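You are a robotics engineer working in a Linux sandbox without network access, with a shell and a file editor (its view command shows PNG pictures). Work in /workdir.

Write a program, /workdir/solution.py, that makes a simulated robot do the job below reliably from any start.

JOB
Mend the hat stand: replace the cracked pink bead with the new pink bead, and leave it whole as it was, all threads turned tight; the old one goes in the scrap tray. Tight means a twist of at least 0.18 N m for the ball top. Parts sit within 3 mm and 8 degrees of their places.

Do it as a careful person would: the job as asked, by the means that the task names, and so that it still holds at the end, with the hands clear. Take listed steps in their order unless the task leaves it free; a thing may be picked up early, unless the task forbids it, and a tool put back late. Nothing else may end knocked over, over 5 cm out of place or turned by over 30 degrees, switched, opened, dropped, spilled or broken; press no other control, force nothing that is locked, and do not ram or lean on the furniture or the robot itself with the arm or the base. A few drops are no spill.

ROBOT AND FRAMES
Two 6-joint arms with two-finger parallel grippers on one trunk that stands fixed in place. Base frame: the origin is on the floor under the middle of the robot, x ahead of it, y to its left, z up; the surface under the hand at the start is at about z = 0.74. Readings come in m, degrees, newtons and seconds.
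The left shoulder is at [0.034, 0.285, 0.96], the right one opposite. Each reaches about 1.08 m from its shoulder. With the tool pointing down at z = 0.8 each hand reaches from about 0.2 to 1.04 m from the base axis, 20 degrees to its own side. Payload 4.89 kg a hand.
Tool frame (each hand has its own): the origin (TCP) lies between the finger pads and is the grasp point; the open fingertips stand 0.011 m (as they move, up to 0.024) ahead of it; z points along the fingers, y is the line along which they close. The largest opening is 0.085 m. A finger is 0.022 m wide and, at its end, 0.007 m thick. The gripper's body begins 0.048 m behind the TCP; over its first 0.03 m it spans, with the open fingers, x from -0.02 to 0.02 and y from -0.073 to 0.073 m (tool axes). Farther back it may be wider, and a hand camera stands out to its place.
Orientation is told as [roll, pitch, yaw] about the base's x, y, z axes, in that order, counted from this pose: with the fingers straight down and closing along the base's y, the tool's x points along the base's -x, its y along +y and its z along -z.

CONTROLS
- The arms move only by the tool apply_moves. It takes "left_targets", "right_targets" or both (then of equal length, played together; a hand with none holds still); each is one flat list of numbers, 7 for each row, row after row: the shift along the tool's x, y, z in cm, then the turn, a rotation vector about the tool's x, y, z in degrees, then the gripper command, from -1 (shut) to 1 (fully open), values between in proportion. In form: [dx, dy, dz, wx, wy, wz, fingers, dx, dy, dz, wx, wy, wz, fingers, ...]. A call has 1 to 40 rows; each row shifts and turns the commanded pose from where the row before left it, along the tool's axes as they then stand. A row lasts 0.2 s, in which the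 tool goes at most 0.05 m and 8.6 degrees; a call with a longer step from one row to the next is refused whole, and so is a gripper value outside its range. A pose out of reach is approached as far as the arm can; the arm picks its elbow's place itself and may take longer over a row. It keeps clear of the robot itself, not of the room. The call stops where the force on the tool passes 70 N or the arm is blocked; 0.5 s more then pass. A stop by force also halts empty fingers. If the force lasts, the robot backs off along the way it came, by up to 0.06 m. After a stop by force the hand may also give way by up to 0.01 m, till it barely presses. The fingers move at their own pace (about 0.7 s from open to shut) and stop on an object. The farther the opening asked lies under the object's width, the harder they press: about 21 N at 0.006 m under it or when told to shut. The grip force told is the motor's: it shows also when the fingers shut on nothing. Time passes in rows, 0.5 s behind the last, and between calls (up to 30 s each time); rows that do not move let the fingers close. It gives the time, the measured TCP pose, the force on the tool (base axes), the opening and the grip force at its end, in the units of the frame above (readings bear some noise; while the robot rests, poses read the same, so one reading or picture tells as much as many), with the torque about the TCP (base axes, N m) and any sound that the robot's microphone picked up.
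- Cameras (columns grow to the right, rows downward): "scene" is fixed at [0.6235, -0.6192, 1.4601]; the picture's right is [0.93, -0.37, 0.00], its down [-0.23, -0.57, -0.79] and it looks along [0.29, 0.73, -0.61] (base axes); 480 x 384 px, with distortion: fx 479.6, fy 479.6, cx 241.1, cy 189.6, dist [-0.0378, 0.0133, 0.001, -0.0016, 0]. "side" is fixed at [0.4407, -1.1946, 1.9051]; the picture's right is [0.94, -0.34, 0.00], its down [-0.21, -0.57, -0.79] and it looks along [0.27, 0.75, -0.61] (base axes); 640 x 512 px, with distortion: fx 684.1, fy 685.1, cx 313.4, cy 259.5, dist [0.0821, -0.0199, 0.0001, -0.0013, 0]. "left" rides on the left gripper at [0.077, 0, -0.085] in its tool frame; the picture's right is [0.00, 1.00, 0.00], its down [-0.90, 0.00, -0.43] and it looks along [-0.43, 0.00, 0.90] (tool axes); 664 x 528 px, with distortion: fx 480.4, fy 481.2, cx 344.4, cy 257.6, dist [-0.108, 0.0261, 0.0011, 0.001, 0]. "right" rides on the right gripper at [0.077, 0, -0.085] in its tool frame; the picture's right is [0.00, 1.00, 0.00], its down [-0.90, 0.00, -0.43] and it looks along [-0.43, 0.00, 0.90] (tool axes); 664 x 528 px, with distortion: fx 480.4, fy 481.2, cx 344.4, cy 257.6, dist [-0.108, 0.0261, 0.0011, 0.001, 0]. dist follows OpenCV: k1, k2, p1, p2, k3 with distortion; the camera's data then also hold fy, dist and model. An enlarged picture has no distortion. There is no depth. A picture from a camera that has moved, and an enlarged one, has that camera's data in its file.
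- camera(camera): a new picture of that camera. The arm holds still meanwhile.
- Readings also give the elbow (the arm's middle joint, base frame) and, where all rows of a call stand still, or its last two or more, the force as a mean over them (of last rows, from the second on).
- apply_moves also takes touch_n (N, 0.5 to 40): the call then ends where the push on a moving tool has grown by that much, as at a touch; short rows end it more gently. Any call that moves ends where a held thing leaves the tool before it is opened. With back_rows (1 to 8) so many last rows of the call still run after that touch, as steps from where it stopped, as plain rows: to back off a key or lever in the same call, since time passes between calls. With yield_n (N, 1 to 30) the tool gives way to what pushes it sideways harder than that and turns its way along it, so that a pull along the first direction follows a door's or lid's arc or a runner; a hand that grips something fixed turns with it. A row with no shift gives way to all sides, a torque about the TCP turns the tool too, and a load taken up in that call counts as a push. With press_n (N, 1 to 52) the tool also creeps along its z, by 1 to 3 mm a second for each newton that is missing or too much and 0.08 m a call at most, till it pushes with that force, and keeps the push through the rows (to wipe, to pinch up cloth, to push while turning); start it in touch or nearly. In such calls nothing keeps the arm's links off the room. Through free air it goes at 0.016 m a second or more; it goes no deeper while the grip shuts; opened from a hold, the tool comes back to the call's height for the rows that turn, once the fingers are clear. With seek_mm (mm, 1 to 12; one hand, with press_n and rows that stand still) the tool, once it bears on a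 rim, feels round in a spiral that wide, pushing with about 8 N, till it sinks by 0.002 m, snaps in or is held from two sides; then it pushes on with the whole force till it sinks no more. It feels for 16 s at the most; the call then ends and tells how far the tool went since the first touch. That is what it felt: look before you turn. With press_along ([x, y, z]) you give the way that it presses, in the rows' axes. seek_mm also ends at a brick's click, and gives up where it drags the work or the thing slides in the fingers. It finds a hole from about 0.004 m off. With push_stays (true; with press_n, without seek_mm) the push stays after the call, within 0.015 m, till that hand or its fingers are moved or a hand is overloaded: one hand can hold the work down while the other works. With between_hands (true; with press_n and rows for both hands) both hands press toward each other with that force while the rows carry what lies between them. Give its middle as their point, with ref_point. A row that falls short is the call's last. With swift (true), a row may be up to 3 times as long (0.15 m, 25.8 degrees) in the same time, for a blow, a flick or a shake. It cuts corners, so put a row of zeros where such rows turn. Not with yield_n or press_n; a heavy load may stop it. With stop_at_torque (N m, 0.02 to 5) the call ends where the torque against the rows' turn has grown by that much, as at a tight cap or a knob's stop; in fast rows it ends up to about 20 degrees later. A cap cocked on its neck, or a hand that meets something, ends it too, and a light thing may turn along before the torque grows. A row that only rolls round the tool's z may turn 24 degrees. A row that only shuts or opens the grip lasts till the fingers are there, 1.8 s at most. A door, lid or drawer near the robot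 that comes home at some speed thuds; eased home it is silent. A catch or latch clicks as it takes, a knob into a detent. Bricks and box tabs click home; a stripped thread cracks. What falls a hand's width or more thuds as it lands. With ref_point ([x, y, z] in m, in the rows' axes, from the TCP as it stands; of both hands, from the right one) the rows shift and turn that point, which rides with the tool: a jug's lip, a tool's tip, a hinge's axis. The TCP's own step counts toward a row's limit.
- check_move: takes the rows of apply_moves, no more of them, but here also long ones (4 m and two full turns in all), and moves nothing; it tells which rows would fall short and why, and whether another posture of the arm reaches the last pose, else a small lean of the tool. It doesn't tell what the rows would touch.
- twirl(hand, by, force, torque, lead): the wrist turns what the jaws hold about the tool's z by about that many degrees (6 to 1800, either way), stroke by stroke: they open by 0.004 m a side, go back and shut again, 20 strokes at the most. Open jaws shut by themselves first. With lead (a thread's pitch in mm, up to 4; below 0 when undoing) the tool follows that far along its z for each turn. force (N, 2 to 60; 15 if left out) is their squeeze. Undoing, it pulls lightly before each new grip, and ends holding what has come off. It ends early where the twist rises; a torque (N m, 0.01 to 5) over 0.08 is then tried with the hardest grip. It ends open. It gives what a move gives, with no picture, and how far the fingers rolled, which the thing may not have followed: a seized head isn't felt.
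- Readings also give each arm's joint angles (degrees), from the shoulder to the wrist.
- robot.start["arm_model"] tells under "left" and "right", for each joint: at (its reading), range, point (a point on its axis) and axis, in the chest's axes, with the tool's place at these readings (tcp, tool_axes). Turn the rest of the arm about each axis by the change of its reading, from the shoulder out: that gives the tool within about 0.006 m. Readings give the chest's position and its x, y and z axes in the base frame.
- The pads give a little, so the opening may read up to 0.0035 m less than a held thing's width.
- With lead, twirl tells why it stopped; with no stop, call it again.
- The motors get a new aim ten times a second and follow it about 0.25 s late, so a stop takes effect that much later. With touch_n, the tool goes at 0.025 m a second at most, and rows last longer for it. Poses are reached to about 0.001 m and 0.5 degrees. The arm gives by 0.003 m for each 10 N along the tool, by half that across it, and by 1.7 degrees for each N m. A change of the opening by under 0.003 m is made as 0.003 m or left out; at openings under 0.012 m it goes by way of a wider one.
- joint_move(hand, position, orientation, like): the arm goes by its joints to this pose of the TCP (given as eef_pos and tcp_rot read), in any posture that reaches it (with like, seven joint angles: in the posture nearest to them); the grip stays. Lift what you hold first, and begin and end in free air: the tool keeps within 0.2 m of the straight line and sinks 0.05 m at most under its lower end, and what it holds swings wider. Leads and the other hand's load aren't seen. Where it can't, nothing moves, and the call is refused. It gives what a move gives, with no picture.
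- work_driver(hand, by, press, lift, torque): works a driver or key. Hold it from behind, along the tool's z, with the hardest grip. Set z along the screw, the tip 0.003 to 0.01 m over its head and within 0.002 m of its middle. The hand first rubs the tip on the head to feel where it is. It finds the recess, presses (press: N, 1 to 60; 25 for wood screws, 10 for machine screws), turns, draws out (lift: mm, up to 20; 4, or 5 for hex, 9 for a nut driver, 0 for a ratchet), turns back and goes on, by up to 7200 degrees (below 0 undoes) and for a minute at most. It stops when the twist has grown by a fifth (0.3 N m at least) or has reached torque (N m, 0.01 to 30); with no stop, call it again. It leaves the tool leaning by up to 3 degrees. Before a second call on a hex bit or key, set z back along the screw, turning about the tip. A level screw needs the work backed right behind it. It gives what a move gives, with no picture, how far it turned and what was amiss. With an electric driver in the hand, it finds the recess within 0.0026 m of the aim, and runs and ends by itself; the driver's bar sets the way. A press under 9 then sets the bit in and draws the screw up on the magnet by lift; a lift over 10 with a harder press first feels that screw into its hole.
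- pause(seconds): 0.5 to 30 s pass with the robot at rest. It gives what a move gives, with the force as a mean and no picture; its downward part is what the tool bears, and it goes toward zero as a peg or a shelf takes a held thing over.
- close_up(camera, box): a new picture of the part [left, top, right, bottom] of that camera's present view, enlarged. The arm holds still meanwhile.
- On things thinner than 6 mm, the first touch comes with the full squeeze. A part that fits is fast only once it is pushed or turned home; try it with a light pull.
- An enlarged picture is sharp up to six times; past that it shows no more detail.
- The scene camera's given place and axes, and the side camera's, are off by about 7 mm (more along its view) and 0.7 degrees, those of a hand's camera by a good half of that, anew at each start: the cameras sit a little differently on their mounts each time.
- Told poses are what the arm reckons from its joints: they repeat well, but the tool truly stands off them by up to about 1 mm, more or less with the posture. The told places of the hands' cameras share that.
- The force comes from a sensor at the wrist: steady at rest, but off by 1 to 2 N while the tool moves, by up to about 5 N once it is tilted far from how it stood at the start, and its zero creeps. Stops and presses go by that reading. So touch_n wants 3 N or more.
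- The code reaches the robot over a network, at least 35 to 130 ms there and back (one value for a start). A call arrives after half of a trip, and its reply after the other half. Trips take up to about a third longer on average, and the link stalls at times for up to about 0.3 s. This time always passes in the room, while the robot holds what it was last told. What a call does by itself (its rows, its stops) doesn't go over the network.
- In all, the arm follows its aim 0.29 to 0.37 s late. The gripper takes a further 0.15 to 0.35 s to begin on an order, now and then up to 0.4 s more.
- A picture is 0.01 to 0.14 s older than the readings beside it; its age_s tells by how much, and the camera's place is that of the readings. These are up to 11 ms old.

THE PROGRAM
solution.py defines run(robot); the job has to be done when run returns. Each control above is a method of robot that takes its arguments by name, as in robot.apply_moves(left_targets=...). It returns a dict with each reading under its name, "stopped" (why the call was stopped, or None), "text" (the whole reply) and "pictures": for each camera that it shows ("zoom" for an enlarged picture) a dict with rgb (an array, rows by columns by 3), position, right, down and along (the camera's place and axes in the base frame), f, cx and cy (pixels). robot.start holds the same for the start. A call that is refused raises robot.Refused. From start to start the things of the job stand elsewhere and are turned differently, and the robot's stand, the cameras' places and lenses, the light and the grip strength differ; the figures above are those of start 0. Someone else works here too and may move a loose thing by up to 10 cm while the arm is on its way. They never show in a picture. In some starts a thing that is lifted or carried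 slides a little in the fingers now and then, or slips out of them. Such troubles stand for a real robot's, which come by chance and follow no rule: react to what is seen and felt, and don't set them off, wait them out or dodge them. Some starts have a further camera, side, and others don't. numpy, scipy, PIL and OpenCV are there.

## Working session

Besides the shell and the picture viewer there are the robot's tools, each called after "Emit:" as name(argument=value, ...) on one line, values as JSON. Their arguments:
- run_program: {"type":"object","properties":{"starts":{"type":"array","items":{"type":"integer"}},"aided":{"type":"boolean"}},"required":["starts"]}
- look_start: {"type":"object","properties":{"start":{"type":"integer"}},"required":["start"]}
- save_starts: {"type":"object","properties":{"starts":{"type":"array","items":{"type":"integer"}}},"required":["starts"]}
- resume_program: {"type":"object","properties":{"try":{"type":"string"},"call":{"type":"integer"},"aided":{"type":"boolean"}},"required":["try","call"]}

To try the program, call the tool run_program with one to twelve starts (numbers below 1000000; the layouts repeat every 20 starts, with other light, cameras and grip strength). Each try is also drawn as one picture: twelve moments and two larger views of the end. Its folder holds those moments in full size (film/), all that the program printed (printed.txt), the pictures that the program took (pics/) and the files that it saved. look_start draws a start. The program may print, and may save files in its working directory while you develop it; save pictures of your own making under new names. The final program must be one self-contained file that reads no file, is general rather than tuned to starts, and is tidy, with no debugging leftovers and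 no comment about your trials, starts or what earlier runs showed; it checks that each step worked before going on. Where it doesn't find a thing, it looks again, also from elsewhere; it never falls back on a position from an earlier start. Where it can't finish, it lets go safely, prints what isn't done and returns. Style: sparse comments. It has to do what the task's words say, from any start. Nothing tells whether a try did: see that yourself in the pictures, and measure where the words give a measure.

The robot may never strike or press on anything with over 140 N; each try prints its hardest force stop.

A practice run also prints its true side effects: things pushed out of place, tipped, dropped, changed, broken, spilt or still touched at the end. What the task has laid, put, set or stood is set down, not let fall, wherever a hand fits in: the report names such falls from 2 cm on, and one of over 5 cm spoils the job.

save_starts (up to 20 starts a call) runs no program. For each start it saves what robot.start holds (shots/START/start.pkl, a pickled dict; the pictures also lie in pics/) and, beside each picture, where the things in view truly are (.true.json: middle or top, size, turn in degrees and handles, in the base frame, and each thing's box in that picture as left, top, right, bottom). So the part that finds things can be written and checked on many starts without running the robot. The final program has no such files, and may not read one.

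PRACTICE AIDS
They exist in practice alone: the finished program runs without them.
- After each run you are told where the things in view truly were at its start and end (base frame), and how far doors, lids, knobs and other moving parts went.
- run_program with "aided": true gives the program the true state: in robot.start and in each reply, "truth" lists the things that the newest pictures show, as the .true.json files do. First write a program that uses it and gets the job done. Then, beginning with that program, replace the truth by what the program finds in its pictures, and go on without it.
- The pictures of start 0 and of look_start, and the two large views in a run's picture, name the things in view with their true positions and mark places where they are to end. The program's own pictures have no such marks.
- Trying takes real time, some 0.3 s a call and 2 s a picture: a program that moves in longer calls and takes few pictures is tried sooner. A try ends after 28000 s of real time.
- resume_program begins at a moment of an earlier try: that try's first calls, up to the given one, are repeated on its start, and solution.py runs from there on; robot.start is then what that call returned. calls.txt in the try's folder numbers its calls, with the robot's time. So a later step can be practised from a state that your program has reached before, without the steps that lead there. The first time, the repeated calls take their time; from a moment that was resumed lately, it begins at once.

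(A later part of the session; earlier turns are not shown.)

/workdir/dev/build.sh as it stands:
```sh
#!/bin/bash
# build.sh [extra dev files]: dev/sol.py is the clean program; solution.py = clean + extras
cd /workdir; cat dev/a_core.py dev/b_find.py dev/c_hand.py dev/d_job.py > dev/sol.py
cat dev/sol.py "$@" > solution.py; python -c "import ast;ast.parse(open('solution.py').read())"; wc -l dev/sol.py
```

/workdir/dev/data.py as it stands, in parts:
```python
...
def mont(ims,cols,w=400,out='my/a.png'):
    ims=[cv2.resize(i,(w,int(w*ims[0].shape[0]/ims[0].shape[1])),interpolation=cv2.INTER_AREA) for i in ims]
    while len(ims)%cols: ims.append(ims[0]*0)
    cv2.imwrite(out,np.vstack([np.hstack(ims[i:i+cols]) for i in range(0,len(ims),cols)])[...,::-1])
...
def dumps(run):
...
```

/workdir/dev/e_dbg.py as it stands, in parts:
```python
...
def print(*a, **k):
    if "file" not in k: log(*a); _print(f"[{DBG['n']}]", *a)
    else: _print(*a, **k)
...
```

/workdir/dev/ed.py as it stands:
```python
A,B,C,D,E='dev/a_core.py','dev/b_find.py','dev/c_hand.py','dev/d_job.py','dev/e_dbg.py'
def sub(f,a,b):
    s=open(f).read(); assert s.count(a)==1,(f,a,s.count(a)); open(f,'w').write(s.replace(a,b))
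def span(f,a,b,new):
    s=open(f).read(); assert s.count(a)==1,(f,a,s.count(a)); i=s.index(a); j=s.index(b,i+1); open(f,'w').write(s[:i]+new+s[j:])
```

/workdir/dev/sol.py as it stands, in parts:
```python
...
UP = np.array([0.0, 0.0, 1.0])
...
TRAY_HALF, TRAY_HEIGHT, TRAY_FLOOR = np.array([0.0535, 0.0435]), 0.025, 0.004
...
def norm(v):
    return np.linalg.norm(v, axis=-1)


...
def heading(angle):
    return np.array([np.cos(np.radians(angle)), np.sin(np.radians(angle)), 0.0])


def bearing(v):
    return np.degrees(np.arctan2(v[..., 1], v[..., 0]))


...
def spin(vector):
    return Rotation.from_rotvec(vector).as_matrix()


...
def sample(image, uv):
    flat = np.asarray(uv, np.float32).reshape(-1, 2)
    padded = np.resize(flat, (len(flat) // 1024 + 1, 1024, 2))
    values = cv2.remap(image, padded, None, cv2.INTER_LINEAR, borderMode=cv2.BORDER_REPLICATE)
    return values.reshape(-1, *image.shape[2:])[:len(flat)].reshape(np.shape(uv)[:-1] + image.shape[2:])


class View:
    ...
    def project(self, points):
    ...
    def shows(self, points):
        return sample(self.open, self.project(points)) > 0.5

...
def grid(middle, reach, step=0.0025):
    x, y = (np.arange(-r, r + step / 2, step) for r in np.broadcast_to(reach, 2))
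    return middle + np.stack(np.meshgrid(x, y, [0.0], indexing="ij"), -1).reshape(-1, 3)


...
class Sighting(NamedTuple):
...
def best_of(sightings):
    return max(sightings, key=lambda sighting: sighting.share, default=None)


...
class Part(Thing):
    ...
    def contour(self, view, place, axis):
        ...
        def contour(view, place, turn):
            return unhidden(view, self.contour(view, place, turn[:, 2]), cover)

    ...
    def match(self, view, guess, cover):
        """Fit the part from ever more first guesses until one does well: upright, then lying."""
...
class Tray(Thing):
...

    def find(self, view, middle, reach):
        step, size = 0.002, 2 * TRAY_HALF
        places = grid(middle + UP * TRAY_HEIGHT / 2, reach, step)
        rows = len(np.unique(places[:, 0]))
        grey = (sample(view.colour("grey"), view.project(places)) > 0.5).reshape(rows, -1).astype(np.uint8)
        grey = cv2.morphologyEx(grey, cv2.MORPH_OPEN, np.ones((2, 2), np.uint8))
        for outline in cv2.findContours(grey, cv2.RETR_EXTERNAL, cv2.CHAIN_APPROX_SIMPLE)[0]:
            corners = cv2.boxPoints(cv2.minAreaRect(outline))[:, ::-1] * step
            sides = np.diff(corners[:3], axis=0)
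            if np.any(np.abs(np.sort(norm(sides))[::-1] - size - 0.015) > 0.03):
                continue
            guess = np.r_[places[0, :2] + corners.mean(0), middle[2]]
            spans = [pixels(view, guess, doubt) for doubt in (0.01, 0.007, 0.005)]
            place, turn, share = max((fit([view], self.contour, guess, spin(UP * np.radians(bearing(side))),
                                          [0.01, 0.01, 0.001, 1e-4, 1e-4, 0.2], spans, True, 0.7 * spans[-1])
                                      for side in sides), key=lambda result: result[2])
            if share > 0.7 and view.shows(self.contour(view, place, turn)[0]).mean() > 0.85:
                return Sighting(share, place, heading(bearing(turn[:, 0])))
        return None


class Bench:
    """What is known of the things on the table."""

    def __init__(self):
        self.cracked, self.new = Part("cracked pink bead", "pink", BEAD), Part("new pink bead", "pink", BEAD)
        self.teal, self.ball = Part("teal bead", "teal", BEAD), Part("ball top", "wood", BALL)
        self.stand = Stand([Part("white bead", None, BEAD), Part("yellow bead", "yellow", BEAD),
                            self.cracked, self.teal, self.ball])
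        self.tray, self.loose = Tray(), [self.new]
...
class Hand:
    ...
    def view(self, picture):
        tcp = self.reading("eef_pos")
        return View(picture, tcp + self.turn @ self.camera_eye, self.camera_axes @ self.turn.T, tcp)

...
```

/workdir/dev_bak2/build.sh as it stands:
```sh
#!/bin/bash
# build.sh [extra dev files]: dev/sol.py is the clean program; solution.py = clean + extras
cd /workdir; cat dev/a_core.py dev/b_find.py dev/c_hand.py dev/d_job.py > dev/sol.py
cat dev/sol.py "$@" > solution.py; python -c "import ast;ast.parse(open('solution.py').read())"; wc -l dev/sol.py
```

View /workdir/my/a.png

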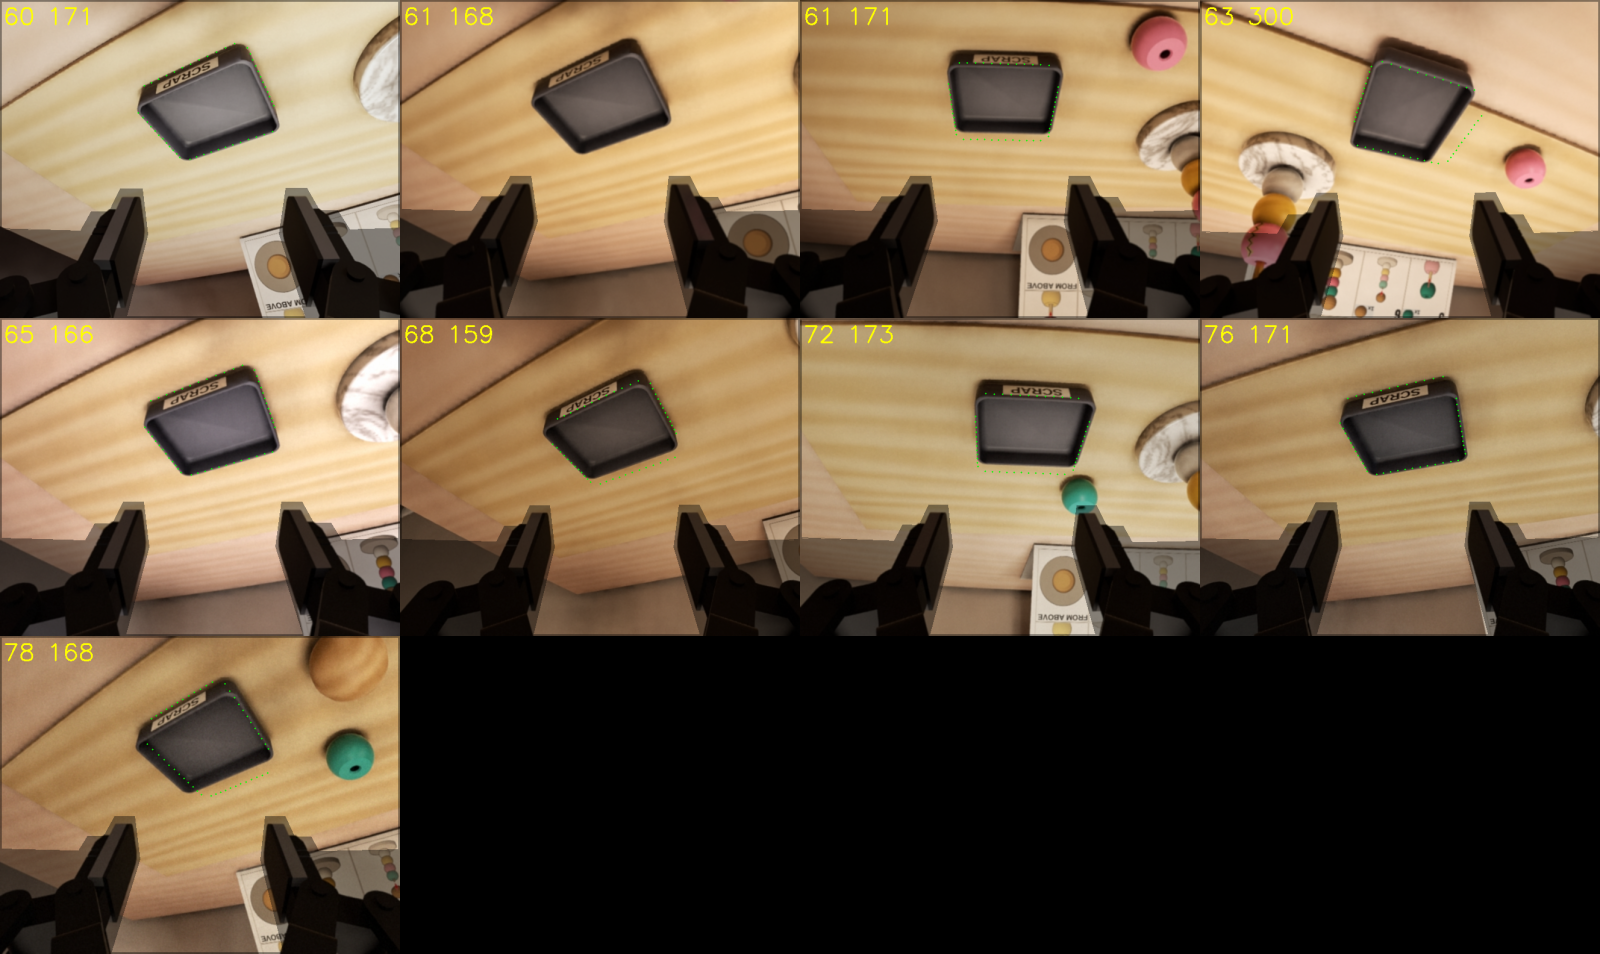

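```bash
cd /workdir; python dev/t9.py 'runs/009*' 'runs/011*' 'runs/012*' 'runs/013*' | tail -5; cat > /tmp/e1.py <<'EOF'
import sys; sys.path.insert(0,'dev')
from ed import *
span(B,'''            guess = np.r_[places[0, :2] + corners.mean(0), middle[2]]''','''class Bench:''','''            guess = np.r_[places[0, :2] + corners.mean(0), middle[2]]
            found = best_of(self.match(view, guess, bearing(sides[0]) + quarter + angle)
                            for quarter, angle in itertools.product((0, 90), range(-12, 13, 3)))
            points = self.contour(view, found.place, spin(UP * np.radians(bearing(found.axis))))[0]
            if found.share > 0.6 and view.shows(points).mean() > 0.85:
                return found
        return None


''')
sub(B,'''    def find(self, view, middle, reach):
        step, size = 0.002, 2 * TRAY_HALF
''','''    def match(self, view, guess, yaw):
        """The place near the guess where all four sides are best seen as dark against a lighter ground."""
        points, normals = self.contour(view, guess, spin(UP * np.radians(yaw)))
        shifts = grid(np.zeros(3), 0.024, 0.0015)
        inner, outer = (sample(view.tone[..., 1], view.project(points + k * normals + shifts[:, None]))
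                        for k in (-0.0015, 0.002))
        sides = np.tanh(np.maximum(outer - inner, 0) / 0.4).reshape(len(shifts), 4, -1).mean(2)
        scores = 0.75 * sides.mean(1) + 0.25 * sides.min(1)
        return Sighting(scores.max(), guess + shifts[scores.argmax()], heading(yaw))

    def find(self, view, middle, reach):
        step, size = 0.002, 2 * TRAY_HALF
''')
EOF
python /tmp/e1.py; dev/build.sh dev/e_dbg.py; cat > dev/t9.py <<'EOF'
from data import *
n=bad=0; E=[]; S=[]; t0=time.time()
for run in sorted(sum((glob.glob(a) for a in sys.argv[1:]),[])):
    for d,v,b in dumps(run):
        if 'scrap' not in d['truth'] or b.stand.lost: continue
        p=np.r_[d['truth']['scrap']['top'][:2],b.level]; yaw=d['truth']['scrap']['yaw']; T=spin(UP*np.radians(yaw))
        vis=v.shows(b.tray.contour(v,p,T)[0]).mean()>=0.99 and (p-v.eye)@v.axes[2]>0.1
        r=b.find(v,b.tray); n+=vis
        if not r:
            if vis: bad+=1; print('none',run,d['n'],d['wanted'],round(norm(p-v.eye),2))
            continue
        E.append(norm((r.place-p)[:2])); S.append(r.share); a=abs((bearing(r.axis)-yaw+90)%180-90)
        if E[-1]>0.007 or a>6: print(run,d['n'],d['wanted'],f'e{E[-1]*1000:.0f} a{a:.0f} s{r.share:.2f} d{norm(p-v.eye):.2f}',vis)
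print(n,bad,len(E),np.percentile(E,[50,90,100])*1000,np.percentile(S,[0,10,50]),time.time()-t0)
EOF
python dev/t9.py 'runs/009*' 'runs/011*' 'runs/012*' 'runs/013*' | tail -30
```

```text
runs/012_start54 408 ball top 0.55
runs/012_start54 576 ball top 0.55
runs/012_start55 284 ball top 0.31
runs/013_start61 168 scrap tray 0.29
250 16 [ 3.98 11.27 18.96]
1524 dev/sol.py
runs/012_start45 415 None e10 a1 s0.97 d0.76 True
none runs/012_start45 416 None 1.07
runs/012_start45 417 None e12 a2 s0.93 d0.91 True
runs/012_start45 449 None e9 a0 s0.97 d0.76 True
none runs/012_start45 450 None 1.07
runs/012_start45 451 None e12 a2 s0.93 d0.91 True
runs/012_start45 483 None e9 a1 s0.97 d0.76 True
none runs/012_start45 484 None 1.07
none runs/012_start50 320 None 0.49
runs/012_start52 328 None e11 a1 s0.78 d0.81 True
runs/012_start52 362 None e11 a2 s0.78 d0.81 True
runs/012_start52 396 None e12 a1 s0.78 d0.81 True
runs/012_start52 430 None e10 a0 s0.79 d0.81 True
runs/012_start52 464 None e11 a1 s0.79 d0.81 True
runs/012_start52 498 None e10 a0 s0.79 d0.81 True
runs/012_start52 532 None e12 a1 s0.79 d0.81 True
runs/012_start52 566 None e11 a2 s0.79 d0.81 True
runs/012_start54 318 None e10 a1 s0.92 d0.94 True
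runs/012_start54 351 None e12 a2 s0.92 d0.94 True
runs/012_start54 384 None e12 a2 s0.92 d0.94 True
none runs/012_start54 408 ball top 0.55
runs/012_start54 423 None e11 a1 s0.93 d0.94 True
runs/012_start54 449 None e11 a1 s0.92 d0.94 True
runs/012_start54 482 None e12 a1 s0.93 d0.94 True
runs/012_start54 538 None e12 a1 s0.92 d0.94 True
runs/012_start54 561 None e12 a1 s0.92 d0.94 True
none runs/012_start54 576 ball top 0.55
none runs/012_start55 284 ball top 0.31
runs/013_start72 13 None e8 a1 s0.93 d0.81 True
250 15 278 [ 3.52  9.54 12.38] [0.7  0.8  0.92] 47.512144327163696
```

Emit:
run_program(starts=[60,61,63,65,68,72,76,78], aided=true)

```text
start 60: the program ran to its end; ended at 680 s after 441 calls; force stops 0; side effects: none; picture: runs/014_start60/film.png
truly, at the start (base frame, m): hat stand foot middle [0.856, 0.073, 0.835], turned -97.0 degrees; white bead middle [0.856, 0.073, 0.785], turned -97.0 degrees; yellow bead middle [0.856, 0.073, 0.821], turned -97.0 degrees; pink bead middle [0.863, 0.187, 0.767], turned 68.0 degrees; teal bead middle [0.856, 0.073, 0.893], turned -97.0 degrees; ball top middle [0.856, 0.073, 0.937], turned -97.0 degrees; cracked pink bead middle [0.856, 0.073, 0.857], turned -97.0 degrees; scrap top [0.813, -0.116, 0.753], turned -90.0 degrees; scrap tray middle [0.813, -0.116, 0.761], turned -90.0 degrees
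truly, at the end (base frame, m): hat stand foot middle [0.856, 0.073, 0.835], turned -98.0 degrees; white bead middle [0.856, 0.073, 0.785], turned -98.0 degrees; yellow bead middle [0.856, 0.074, 0.821], turned -98.0 degrees; pink bead middle [0.855, 0.073, 0.857], turned 165.0 degrees; teal bead middle [0.856, 0.073, 0.893], turned -98.0 degrees; ball top middle [0.856, 0.073, 0.937], turned 108.0 degrees; cracked pink bead middle [0.813, -0.116, 0.771], turned -100.0 degrees; scrap top [0.813, -0.116, 0.753], turned -90.0 degrees
[199] Setback: the new pink bead slipped out of the fingers
[441] The hat stand is mended.
[441] end 680 tight T 0.28

start 61: the program ran to its end; ended at 977 s after 590 calls; force stops 0; side effects: none; picture: runs/014_start61/film.png
truly, at the start (base frame, m): hat stand foot middle [0.871, 0.159, 0.835], turned -112.0 degrees; white bead middle [0.871, 0.159, 0.785], turned -112.0 degrees; yellow bead middle [0.871, 0.159, 0.821], turned -112.0 degrees; pink bead middle [0.741, 0.054, 0.767], turned 178.0 degrees; teal bead middle [0.871, 0.159, 0.893], turned -112.0 degrees; ball top middle [0.871, 0.159, 0.937], turned -112.0 degrees; cracked pink bead middle [0.871, 0.159, 0.857], turned -112.0 degrees; scrap top [0.819, -0.079, 0.753], turned -87.0 degrees; scrap tray middle [0.819, -0.079, 0.761], turned -87.0 degrees
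truly, at the end (base frame, m): hat stand foot middle [0.88, 0.16, 0.835], turned -91.0 degrees; white bead middle [0.881, 0.16, 0.785], turned -92.0 degrees; yellow bead middle [0.881, 0.16, 0.821], turned -92.0 degrees; pink bead middle [0.88, 0.159, 0.857], turned -179.0 degrees; teal bead middle [0.88, 0.159, 0.893], turned -89.0 degrees; ball top middle [0.88, 0.16, 0.937], turned -33.0 degrees; cracked pink bead middle [0.846, -0.155, 0.771], turned -50.0 degrees; scrap top [0.847, -0.155, 0.753], turned -79.0 degrees
[177] Setback: the cracked pink bead slipped out of the fingers
[193] Setback: the fingers met something on the way to the cracked pink bead
[251] Setback: the left hand finds no clear way
[371] Setback: the ball top slipped out of the fingers
[590] The hat stand is mended.
[590] end 977 tight T 0.36

start 63: the program ran to its end; ended at 1034 s after 639 calls; force stops 0; side effects: none; picture: runs/014_start63/film.png
truly, at the start (base frame, m): hat stand foot middle [0.897, -0.105, 0.835], turned -82.0 degrees; white bead middle [0.897, -0.105, 0.785], turned -82.0 degrees; yellow bead middle [0.897, -0.105, 0.821], turned -82.0 degrees; pink bead middle [0.781, 0.16, 0.767], turned 150.0 degrees; teal bead middle [0.897, -0.105, 0.893], turned -82.0 degrees; ball top middle [0.897, -0.105, 0.937], turned -82.0 degrees; cracked pink bead middle [0.897, -0.105, 0.857], turned -82.0 degrees; scrap top [0.754, -0.002, 0.753], turned -178.0 degrees
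truly, at the end (base frame, m): hat stand foot middle [0.898, -0.101, 0.835], turned -86.0 degrees; white bead middle [0.898, -0.1, 0.785], turned -86.0 degrees; yellow bead middle [0.898, -0.101, 0.821], turned -86.0 degrees; pink bead middle [0.898, -0.1, 0.857], turned 125.0 degrees; teal bead middle [0.898, -0.1, 0.893], turned -87.0 degrees; ball top middle [0.898, -0.101, 0.937], turned -14.0 degrees; cracked pink bead middle [0.752, -0.004, 0.771], turned -19.0 degrees; scrap top [0.754, -0.002, 0.753], turned -178.0 degrees
[639] The hat stand is mended.
[639] end 1034 tight T 0.32

start 65: the program ran to its end; ended at 611 s after 408 calls; force stops 0; side effects: none; picture: runs/014_start65/film.png
truly, at the start (base frame, m): hat stand foot middle [0.835, 0.108, 0.835], turned -33.0 degrees; white bead middle [0.835, 0.108, 0.785], turned -33.0 degrees; yellow bead middle [0.835, 0.108, 0.821], turned -33.0 degrees; pink bead middle [0.882, 0.236, 0.767], turned -150.0 degrees; teal bead middle [0.835, 0.108, 0.893], turned -33.0 degrees; ball top middle [0.835, 0.108, 0.937], turned -33.0 degrees; cracked pink bead middle [0.835, 0.108, 0.857], turned -33.0 degrees; scrap top [0.803, -0.066, 0.753], turned -91.0 degrees; scrap tray middle [0.803, -0.066, 0.761], turned -91.0 degrees
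truly, at the end (base frame, m): hat stand foot middle [0.833, 0.108, 0.835], turned -37.0 degrees; white bead middle [0.833, 0.108, 0.785], turned -36.0 degrees; yellow bead middle [0.833, 0.108, 0.821], turned -36.0 degrees; pink bead middle [0.833, 0.108, 0.857], turned -143.0 degrees; teal bead middle [0.833, 0.108, 0.893], turned -34.0 degrees; ball top middle [0.833, 0.108, 0.937], turned 179.0 degrees; cracked pink bead middle [0.802, -0.066, 0.771], turned -35.0 degrees; scrap top [0.803, -0.066, 0.753], turned -91.0 degrees
[408] The hat stand is mended.
[408] end 611 tight T 0.33

start 68: the program ran to its end; ended at 678 s after 433 calls; force stops 0; side effects: none; picture: runs/014_start68/film.png
truly, at the start (base frame, m): hat stand foot middle [0.848, 0.05, 0.835], turned -62.0 degrees; white bead middle [0.848, 0.05, 0.785], turned -62.0 degrees; yellow bead middle [0.848, 0.05, 0.821], turned -62.0 degrees; pink bead middle [0.939, 0.243, 0.767], turned 67.0 degrees; teal bead middle [0.848, 0.05, 0.893], turned -62.0 degrees; ball top middle [0.848, 0.05, 0.937], turned -62.0 degrees; cracked pink bead middle [0.848, 0.05, 0.857], turned -62.0 degrees; scrap top [0.879, -0.18, 0.753], turned -89.0 degrees
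truly, at the end (base frame, m): hat stand foot middle [0.849, 0.049, 0.835], turned -60.0 degrees; white bead middle [0.849, 0.049, 0.785], turned -60.0 degrees; yellow bead middle [0.849, 0.049, 0.821], turned -60.0 degrees; pink bead middle [0.849, 0.049, 0.857], turned 91.0 degrees; teal bead middle [0.849, 0.049, 0.893], turned 21.0 degrees; ball top middle [0.849, 0.049, 0.937], turned 105.0 degrees; cracked pink bead middle [0.88, -0.178, 0.771], turned -66.0 degrees; scrap top [0.879, -0.18, 0.753], turned -89.0 degrees
[243] Setback: the teal bead slipped out of the fingers
[433] The hat stand is mended.
[433] end 678 tight T 0.37

start 72: the program ran to its end; ended at 673 s after 413 calls; force stops 0; side effects: none; picture: runs/014_start72/film.png
truly, at the start (base frame, m): hat stand foot middle [0.755, -0.005, 0.835], turned -53.0 degrees; white bead middle [0.755, -0.005, 0.785], turned -53.0 degrees; yellow bead middle [0.755, -0.005, 0.821], turned -53.0 degrees; pink bead middle [0.759, 0.245, 0.767], turned 154.0 degrees; teal bead middle [0.755, -0.005, 0.893], turned -53.0 degrees; ball top middle [0.755, -0.005, 0.937], turned -53.0 degrees; cracked pink bead middle [0.755, -0.005, 0.857], turned -53.0 degrees; scrap top [0.749, -0.189, 0.753], turned -86.0 degrees
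truly, at the end (base frame, m): hat stand foot middle [0.756, -0.004, 0.835], turned -52.0 degrees; white bead middle [0.756, -0.004, 0.785], turned -52.0 degrees; yellow bead middle [0.756, -0.004, 0.821], turned -52.0 degrees; pink bead middle [0.755, -0.004, 0.857], turned 135.0 degrees; teal bead middle [0.756, -0.003, 0.893], turned 3.0 degrees; ball top middle [0.756, -0.004, 0.937], turned -37.0 degrees; cracked pink bead middle [0.748, -0.189, 0.771], turned -54.0 degrees; scrap top [0.749, -0.189, 0.753], turned -86.0 degrees
[227] Setback: the left hand finds no clear way
[413] The hat stand is mended.
[413] end 673 tight T 0.33

start 76: the program ran to its end; ended at 760 s after 488 calls; force stops 0; side effects: none; picture: runs/014_start76/film.png
truly, at the start (base frame, m): hat stand foot middle [0.908, 0.192, 0.835], turned -102.0 degrees; white bead middle [0.908, 0.192, 0.785], turned -102.0 degrees; yellow bead middle [0.908, 0.192, 0.821], turned -102.0 degrees; pink bead middle [0.989, 0.302, 0.767], turned 135.0 degrees; teal bead middle [0.908, 0.192, 0.893], turned -102.0 degrees; ball top middle [0.908, 0.192, 0.937], turned -102.0 degrees; cracked pink bead middle [0.908, 0.192, 0.857], turned -102.0 degrees; scrap top [0.865, -0.043, 0.753], turned -97.0 degrees
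truly, at the end (base frame, m): hat stand foot middle [0.908, 0.192, 0.835], turned -107.0 degrees; white bead middle [0.907, 0.192, 0.785], turned -107.0 degrees; yellow bead middle [0.907, 0.192, 0.821], turned -107.0 degrees; pink bead middle [0.907, 0.192, 0.857], turned 120.0 degrees; teal bead middle [0.907, 0.192, 0.893], turned -97.0 degrees; ball top middle [0.908, 0.192, 0.937], turned 93.0 degrees; cracked pink bead middle [0.862, -0.044, 0.771], turned -105.0 degrees; scrap top [0.865, -0.043, 0.753], turned -97.0 degrees
[257] Setback: the ball top slipped out of the fingers
[488] The hat stand is mended.
[488] end 760 tight T 0.3

start 78: the program ran to its end; ended at 627 s after 401 calls; force stops 0; side effects: none; picture: runs/014_start78/film.png
truly, at the start (base frame, m): hat stand foot middle [0.785, 0.175, 0.835], turned -91.0 degrees; white bead middle [0.785, 0.175, 0.785], turned -91.0 degrees; yellow bead middle [0.785, 0.175, 0.821], turned -91.0 degrees; pink bead middle [0.743, 0.305, 0.767], turned 1.0 degrees; teal bead middle [0.785, 0.175, 0.893], turned -91.0 degrees; ball top middle [0.785, 0.175, 0.937], turned -91.0 degrees; cracked pink bead middle [0.785, 0.175, 0.857], turned -91.0 degrees; scrap top [0.753, -0.088, 0.753], turned -84.0 degrees; scrap tray middle [0.753, -0.088, 0.761], turned -84.0 degrees
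truly, at the end (base frame, m): hat stand foot middle [0.785, 0.174, 0.835], turned -91.0 degrees; white bead middle [0.785, 0.174, 0.785], turned -91.0 degrees; yellow bead middle [0.785, 0.174, 0.821], turned -91.0 degrees; pink bead middle [0.785, 0.174, 0.857], turned -11.0 degrees; teal bead middle [0.785, 0.174, 0.893], turned -130.0 degrees; ball top middle [0.785, 0.174, 0.937], turned 92.0 degrees; cracked pink bead middle [0.753, -0.088, 0.771], turned -107.0 degrees; scrap top [0.753, -0.089, 0.753], turned -84.0 degrees
[401] The hat stand is mended.
[401] end 627 tight T 0.33
```

```bash
cd /workdir; awk -F'[[ ]' '$2>=165 && $2<=275' runs/014_start61/log.txt | grep -v "stroke" | cut -c1-230; echo; awk -F'[[ ]' '$2>=205 && $2<=250' runs/014_start72/log.txt | grep -v "stroke" | cut -c1-230
```

```text
[168 t=257 r=569]     spot cracked pink bead tool[0.2 0.8 7.2] at[880.5 166.6 857.9] s0.88 tilt0.5 err[-0.5 -0.4  0.9] tilt0 w0.0599 F[ 0.3  0.4 -0.3]
[176 t=267 r=584]     spot cracked pink bead tool[-0.7  0.1  9.2] at[881.5 166.4 952.2] s0.79 tilt0.6 err[ 0.5 -0.6  1.2] tilt0 w0.0448 F[ 0.4  1.4 -1.1]
[176 t=267 r=584]   set_down at [818.6 -79.9 752.4]
[176 t=267 r=584]   route [876.8 166.3 960.1] y-178 p35 [866.6  95.7 960.1] y-178 p35 [861.   57.7 854.3] y-178 p35 [813.9 -80.2 854.3] y-175 p35 [813.9 -80.2 815.3] y-175 p35
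[177 t=270 r=590] Setback: the cracked pink bead slipped out of the fingers
[177 t=270 r=590] ^^^ setback
[177 t=270 r=590] == recover
[179 t=275 r=594] == find_missing
[182 t=282 r=601]   put cracked pink bead [776.1  -1.5 774.2] s0.91 ax[0.86, 0.12, 0.5]  err[2.1 3.5 2.2] tilt121
[182 t=282 r=601] == scrap
[182 t=282 r=601]   plan cracked pink bead right [778.2  -2.6 781.9] y151 p-10
[185 t=288 r=606]   put scrap tray [816.2 -81.2 748.4] s0.96 ax[-0.12, 0.99, 0.0]  err[-2.8 -1.2] tilt0
[185 t=288 r=608]   plan cracked pink bead right [776.5  -1.7 782.2] y-29 p10
[188 t=293 r=613]   put cracked pink bead [772.7  -4.9 772.4] s0.96 ax[0.85, 0.12, 0.51]  err[-1.3  0.1  0.4] tilt121
[188 t=293 r=613]   plan cracked pink bead right [775.1  -4.4 780.1] y191 p-10
[191 t=302 r=621]   put cracked pink bead [774.7  -4.4 773. ] s0.79 ax[0.84, 0.11, 0.53]  err[0.7 0.6 1. ] tilt121
[191 t=302 r=621]   plan cracked pink bead right [776.3  -4.  780.8] y191 p-5
[193 t=308 r=627] Setback: the fingers met something on the way to the cracked pink bead
[193 t=308 r=627] ^^^ setback
[193 t=308 r=627] == recover
[196 t=314 r=641] == scrap
[196 t=314 r=641]   plan cracked pink bead left [777.   -4.  780.7] y-171 p-10
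[200 t=326 r=651]   put scrap tray [818.9 -81.  748.4] s0.91 ax[-0.11, 0.99, 0.0]  err[-0.1 -1. ] tilt0
[200 t=326 r=652]   plan cracked pink bead right [776.3  -4.  780.8] y191 p-5
[204 t=339 r=662]   put cracked pink bead [774.4  -5.2 772.5] s0.79 ax[0.84, 0.1, 0.53]  err[0.4 0.8 0.5] tilt121
[204 t=339 r=662]   plan cracked pink bead left [776.   -4.7 780.4] y-161 p-5
[208 t=354 r=674]   put cracked pink bead [773.3  -6.6 770.8] s0.80 ax[-0.62, 0.35, 0.7]  err[-0.7 -0.6 -1.2] tilt121
[208 t=354 r=674]   plan cracked pink bead left [771.3  -5.3 778.5] y-32 p-10
[211 t=361 r=681]   put cracked pink bead [774.3  -6.2 772. ] s0.90 ax[0.86, 0.12, 0.5]  err[ 0.3 -0.2 -0. ] tilt121
[211 t=361 r=681]   plan cracked pink bead left [776.5  -5.4 779.7] y-162 p-10
[214 t=367 r=688]   put cracked pink bead [774.4  -5.9 773.2] s0.75 ax[0.84, 0.1, 0.53]  err[0.4 0.1 1.2] tilt121
[214 t=367 r=688]   plan cracked pink bead left [776.7  -5.2 780.9] y-162 p-10
[218 t=375 r=696]     spot cracked pink bead tool[-1.2  0.1  9. ] at[774.2  -6.  772.2] s0.95 tilt58.4 err[0.2 0.  0.2] tilt121 w0.0599 F[-0.1  0.1  0.8]
[225 t=387 r=726]     spot cracked pink bead tool[ 0.5 -1.5  7.9] at[775.7  -3.7 786.5] s0.88 tilt60.0 err[0.7 0.3 0.5] tilt119 w0.0455 F[ 0.2  1.  -1.6]
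[225 t=387 r=726]   set_down at [818.9 -81.  752.4]
[225 t=387 r=727]   route [777.   -4.8 794.4] y-162 p-10 [777.   -4.8 809.3] y-162 p-10 [812.4 -81.9 806.1] y-185 p50 [812.4 -81.9 812.1] y-185 p50
[228 t=392 r=733]     spot cracked pink bead tool[ 0.4 -1.5  7.8] at[818.3 -81.  807.3] s0.85 tilt0.3 err[-0.7  0.   1.3] tilt180 w0.0455 F[ 0.5  1.  -1.7]
[230 t=396 r=741]   let_go [819.5 -81.3 775.4] F [ 0.4  2.  -0.9]
[235 t=401 r=751]   put scrap tray [ 845.3 -157.2  748.4] s0.97 ax[-0.18, 0.98, 0.0]  err[-1.7 -2.2] tilt0
[235 t=401 r=753]   put cracked pink bead [820.  -80.5 768.2] s0.73 ax[-0.0, 0.0, 1.0]  err[-1.  -1.5  1.2] tilt180
[235 t=401 r=753] == scrap
[235 t=401 r=753]   plan cracked pink bead left [819.  -76.9 775.3] y105 p35
[238 t=410 r=759]   put scrap tray [ 846.4 -156.7  748.4] s0.94 ax[-0.19, 0.98, 0.0]  err[-0.6 -1.7] tilt0
[238 t=410 r=760]   plan cracked pink bead left [819.  -76.9 775.3] y105 p35
[241 t=417 r=765]   put cracked pink bead [820.1 -78.9 768.7] s0.91 ax[0.0, 0.0, 1.0]  err[-0.9  0.1  1.7] tilt180
[241 t=417 r=766]   plan cracked pink bead left [819.1 -75.3 775.9] y105 p35
[245 t=423 r=771]     spot cracked pink bead tool[-1.   0.   9.4] at[820.5 -79.7 768.1] s0.89 tilt0.4 err[-0.5 -0.7  1.1] tilt180 w0.0607 F[-0.6  1.6 -0.4]
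[251 t=429 r=780]     spot cracked pink bead tool[-1.   0.   8.2] at[821.1 -79.8 785.7] s0.84 tilt0.3 err[ 0.1 -0.8  0.7] tilt180 w0.0433 F[ 0.2  1.7 -1.4]
[251 t=429 r=780]   set_down at [ 846.4 -156.7  752.4]
[251 t=429 r=781] Setback: the left hand finds no clear way
[251 t=429 r=781] ^^^ setback
[251 t=429 r=781] == recover
[254 t=434 r=785]     spot cracked pink bead tool[-1.   0.   8.2] at[821.1 -79.8 785.7] s0.83 tilt0.4 err[ 0.1 -0.8  0.7] tilt180 w0.0433 F[-0.1  1.3 -1.3]
[254 t=434 r=785] == park 
[254 t=434 r=785]   set_down at [856.5  30.1 748.4]
[257 t=437 r=790]     spot cracked pink bead tool[-1.3 -0.1  8.4] at[856.6  30.4 787.1] s0.79 tilt0.5 err[ 0.6 -0.6  1.1] tilt180 w0.0433 F[ 0.4  0.8 -1.2]
[259 t=440 r=795]   let_go [857.1  30.1 767.7] F [0.1 0.8 0.1]
[264 t=446 r=802]   put cracked pink bead [856.2  30.2 768. ] s0.83 ax[0.0, -0.0, 1.0]  err[-0.8  0.2  1. ] tilt180
[264 t=446 r=802] == scrap
[264 t=446 r=802]   plan cracked pink bead left [853.2  32.5 775.1] y143 p35
[267 t=453 r=808]   put scrap tray [ 846.3 -155.3  748.4] s0.98 ax[-0.19, 0.98, 0.0]  err[-0.7 -0.3] tilt0
[267 t=453 r=809]   plan cracked pink bead left [852.6  29.4 775.1] y-167 p35
[270 t=460 r=815]   put cracked pink bead [856.1  29.5 768.5] s0.80 ax[0.0, 0.0, 1.0]  err[-0.9 -0.5  1.5] tilt180
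[270 t=460 r=815]   plan cracked pink bead left [852.4  28.7 775.6] y-167 p35
[274 t=467 r=820]     spot cracked pink bead tool[-0.4 -0.1  9.2] at[856.7  30.  767.6] s0.94 tilt0.7 err[-0.3 -0.   0.6] tilt180 w0.0599 F[ 0.6  0.9 -0.7]

[205 t=321 r=515]     spot new pink bead tool[-1.2  0.   8.2] at[758.5 244.9 768.1] s0.96 tilt0.3 err[-0.5 -0.1  1.1] tilt0 w0.0604 F[-0.9  0.9  0.5]
[209 t=325 r=523]     spot new pink bead tool[-1.3  0.1  8.3] at[758.2 244.9 786.3] s0.79 tilt0.7 err[-0.8 -0.1  1.3] tilt0 w0.0444 F[-0.9  0.4 -0.3]
[209 t=325 r=523]   route [754.7 245.8 793.9] y166 p35 [754.7 245.8 823.8] y166 p35 [766.9 106.  823.8] y148 p35 [740.9  81.  942.1] y148 p35 [692.5  34.5 942.1] y148 p35
[212 t=331 r=532]     spot new pink bead tool[-1.2  0.1  8.6] at[695.5  32.7 934.6] s0.83 tilt0.5 err[-0.5 -0.3  0.6] tilt0 w0.0444 F[-0.5  0.9  0.4]
[212 t=331 r=532]   put hat stand [754.9  -5.7 748.4] s0.93 ax[0.0, 0.0, 1.0]  err[-0.1 -0.7] tilt0
[212 t=331 r=532]   route [692.2  34.9 942.3] y148 p35 [692.2  34.9 985.2] y148 p35 [717.5  17.4 985.2] y148 p35 [751.6  -3.5 962.2] y148 p35
[215 t=336 r=538]     spot new pink bead tool[-1.2  0.1  8.5] at[755.3  -6.2 954.5] s0.79 tilt0.4 err[-0.7 -0.2  0.5] tilt0 w0.0444 F[-1.6  0.9  0.1]
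[222 t=349 r=559]     spot new pink bead tool[-1.1  0.1  8.2] at[754.7  -5.7 858.3] s0.72 tilt0.5 err[-0.3 -0.7  1.3] tilt0 w0.0444 F[-1.2  1.2  1.1]
[222 t=349 r=559]   let_go [754.7  -5.7 858.3] F [-1.2  1.2  1.1]
[227 t=354 r=566]   put hat stand [755.   -5.4 748.4] s0.86 ax[0.0, 0.0, 1.0]  err[ 0.  -0.4] tilt0
[227 t=354 r=567] == put_bead_on teal bead
[227 t=354 r=567]   plan teal bead left [ 844.4 -109.5  773.9] y-186 p35
[227 t=354 r=567] Setback: the left hand finds no clear way
[227 t=354 r=567] ^^^ setback
[227 t=354 r=567] == recover
[229 t=360 r=571] == put_bead_on teal bead
[229 t=360 r=571]   plan teal bead left [ 848.6 -106.1  773.9] y84 p35
[232 t=366 r=577]   put teal bead [ 847.5 -109.9  767.1] s1.00 ax[-0.0, 0.0, 1.0]  err[-0.5  0.1  0.1] tilt0
[232 t=366 r=578]   plan teal bead left [ 847.9 -106.2  774.2] y84 p35
[236 t=372 r=584]     spot teal bead tool[-0.9  0.4  7.4] at[ 847.5 -110.   768.2] s0.97 tilt0.9 err[-0.5  0.   1.2] tilt0 w0.0604 F[-0.4  1.7  0.7]
[243 t=380 r=594]     spot teal bead tool[-1.2  0.   8. ] at[ 847.8 -110.1  785.8] s0.84 tilt0.7 err[-0.2 -0.1  0.8] tilt1 w0.0424 F[-1.1  1.  -0.3]
[243 t=380 r=595]   route [ 848.2 -106.6  793.1] y84 p35 [814.9 -84.4 985.2] y84 p35 [692.   34.  985.2] y148 p35 [692.   34.  941.6] y148 p35
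[246 t=386 r=606]     spot teal bead tool[-0.9  0.1  8.2] at[694.8  32.3 933.8] s0.86 tilt0.7 err[-0.2 -0.7  0.8] tilt1 w0.0424 F[-0.9  1.1  0.3]
[246 t=386 r=606]   put hat stand [754.9  -5.6 748.4] s0.91 ax[0.0, 0.0, 1.0]  err[-0.1 -0.6] tilt0
[246 t=386 r=607]   route [691.5  34.4 941. ] y148 p35 [691.5  34.4 985.2] y148 p35 [717.6  17.4 985.2] y148 p35 [751.7  -3.5 961.6] y148 p35
[249 t=391 r=613]     spot teal bead tool[-1.   0.   8.2] at[755.5  -5.8 954.7] s0.89 tilt0.7 err[-0.5 -0.8  0.7] tilt1 w0.0424 F[-0.9  1.2  0. ]
```

View /workdir/runs/014_start61/film.png

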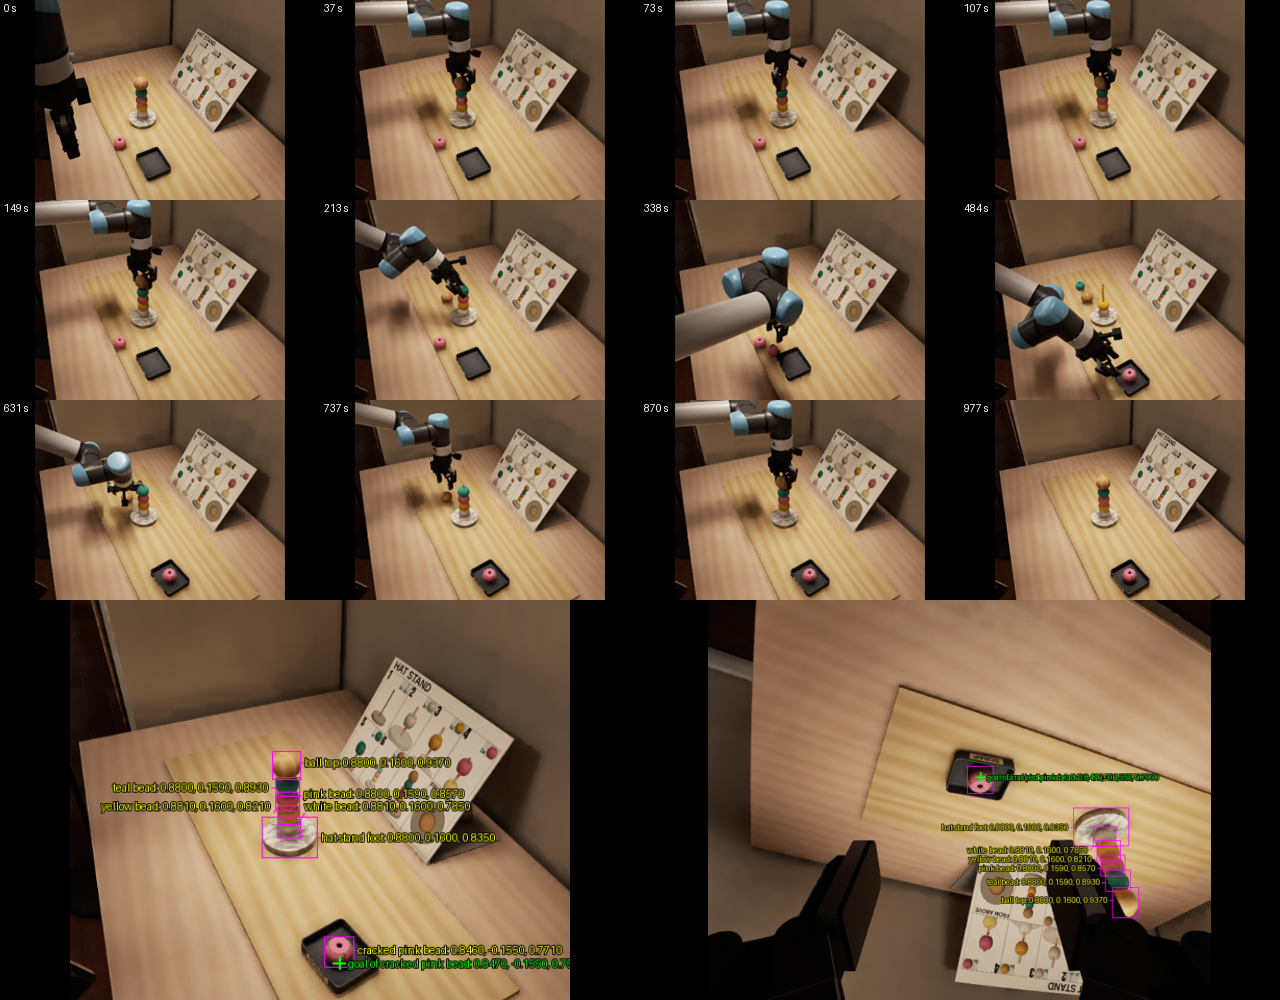

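```bash
cd /workdir; sed -n '190,196p;226,234p' runs/014_start61/calls.txt | cut -c1-260; ls runs/014_start61/pics | grep png | awk -F_ '$1>=188 && $1<=236' | tr '\n' ' '; cat > /tmp/t.py <<'EOF'
import sys; sys.path.insert(0,'dev')
from data import *
fs=[f for f in sorted(glob.glob('runs/014_start61/pics/*.png')) if int(f.split('/')[-1][:3]) in (191,193,218,225,228,235,251)]
ims=[]
for f in fs:
    im=cv2.imread(f)[...,::-1].copy(); cv2.putText(im,f.split('/')[-1],(5,40),0,1.2,(255,255,0),2); ims.append(im)
mont(ims,4,380)
EOF
python /tmp/t.py
```

```text
190 302.4 s pause
191 302.5 s camera
192 304.6 s apply_moves
193 307.7 s apply_moves
194 310.3 s pause
195 311.6 s apply_moves
196 313.6 s apply_moves
226 390.5 s apply_moves
227 391.6 s pause
228 391.6 s camera
229 393.8 s apply_moves
230 395.5 s apply_moves
231 396.8 s apply_moves
232 398.7 s apply_moves
233 399.9 s apply_moves
234 400.9 s pause
189_left.png 193_left.png 196_left.png 201_left.png 209_left.png 216_left.png 220_right.png 223_right.png 227_right.png 
```

View /workdir/my/a.png

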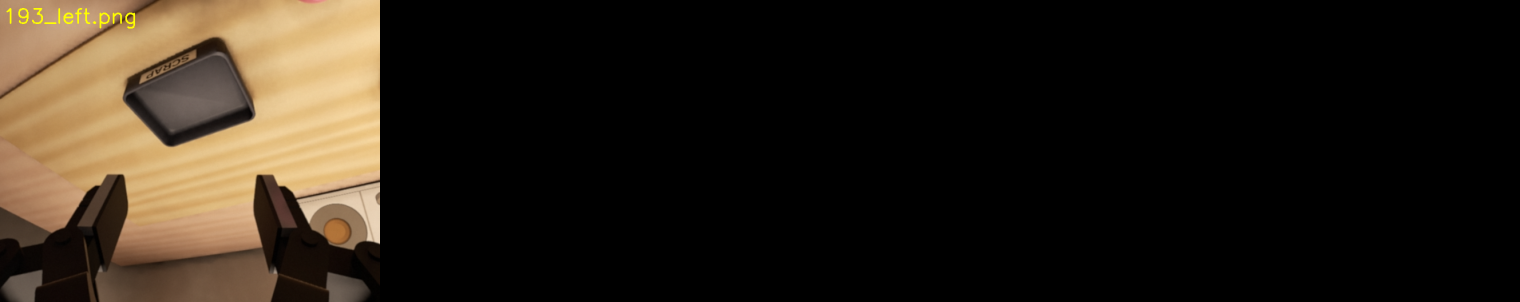

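```bash
cd /workdir; cat > dev/pics.py <<'EOF'
from data import *
run=glob.glob('runs/'+sys.argv[1])[0]; lo,hi=map(int,sys.argv[2:4])
calls=[int(l.split()[0]) for l in open(run+'/calls.txt') if 'camera' in l]
fs=[f for f in sorted(glob.glob(run+'/pics/*.png')) if not f.split('/')[-1].startswith('000')]
print(len(calls),len(fs)); ims=[]
for c,f in zip(calls,fs):
    if lo<=c<=hi:
        im=cv2.imread(f)[...,::-1].copy(); cv2.putText(im,f"{c} {f.split('_')[-1][:-4]}",(5,40),0,1.2,(255,255,0),2); ims.append(im)
mont(ims,5,300)
EOF
python dev/pics.py 014_start61 186 252
```

```text
108 108
```

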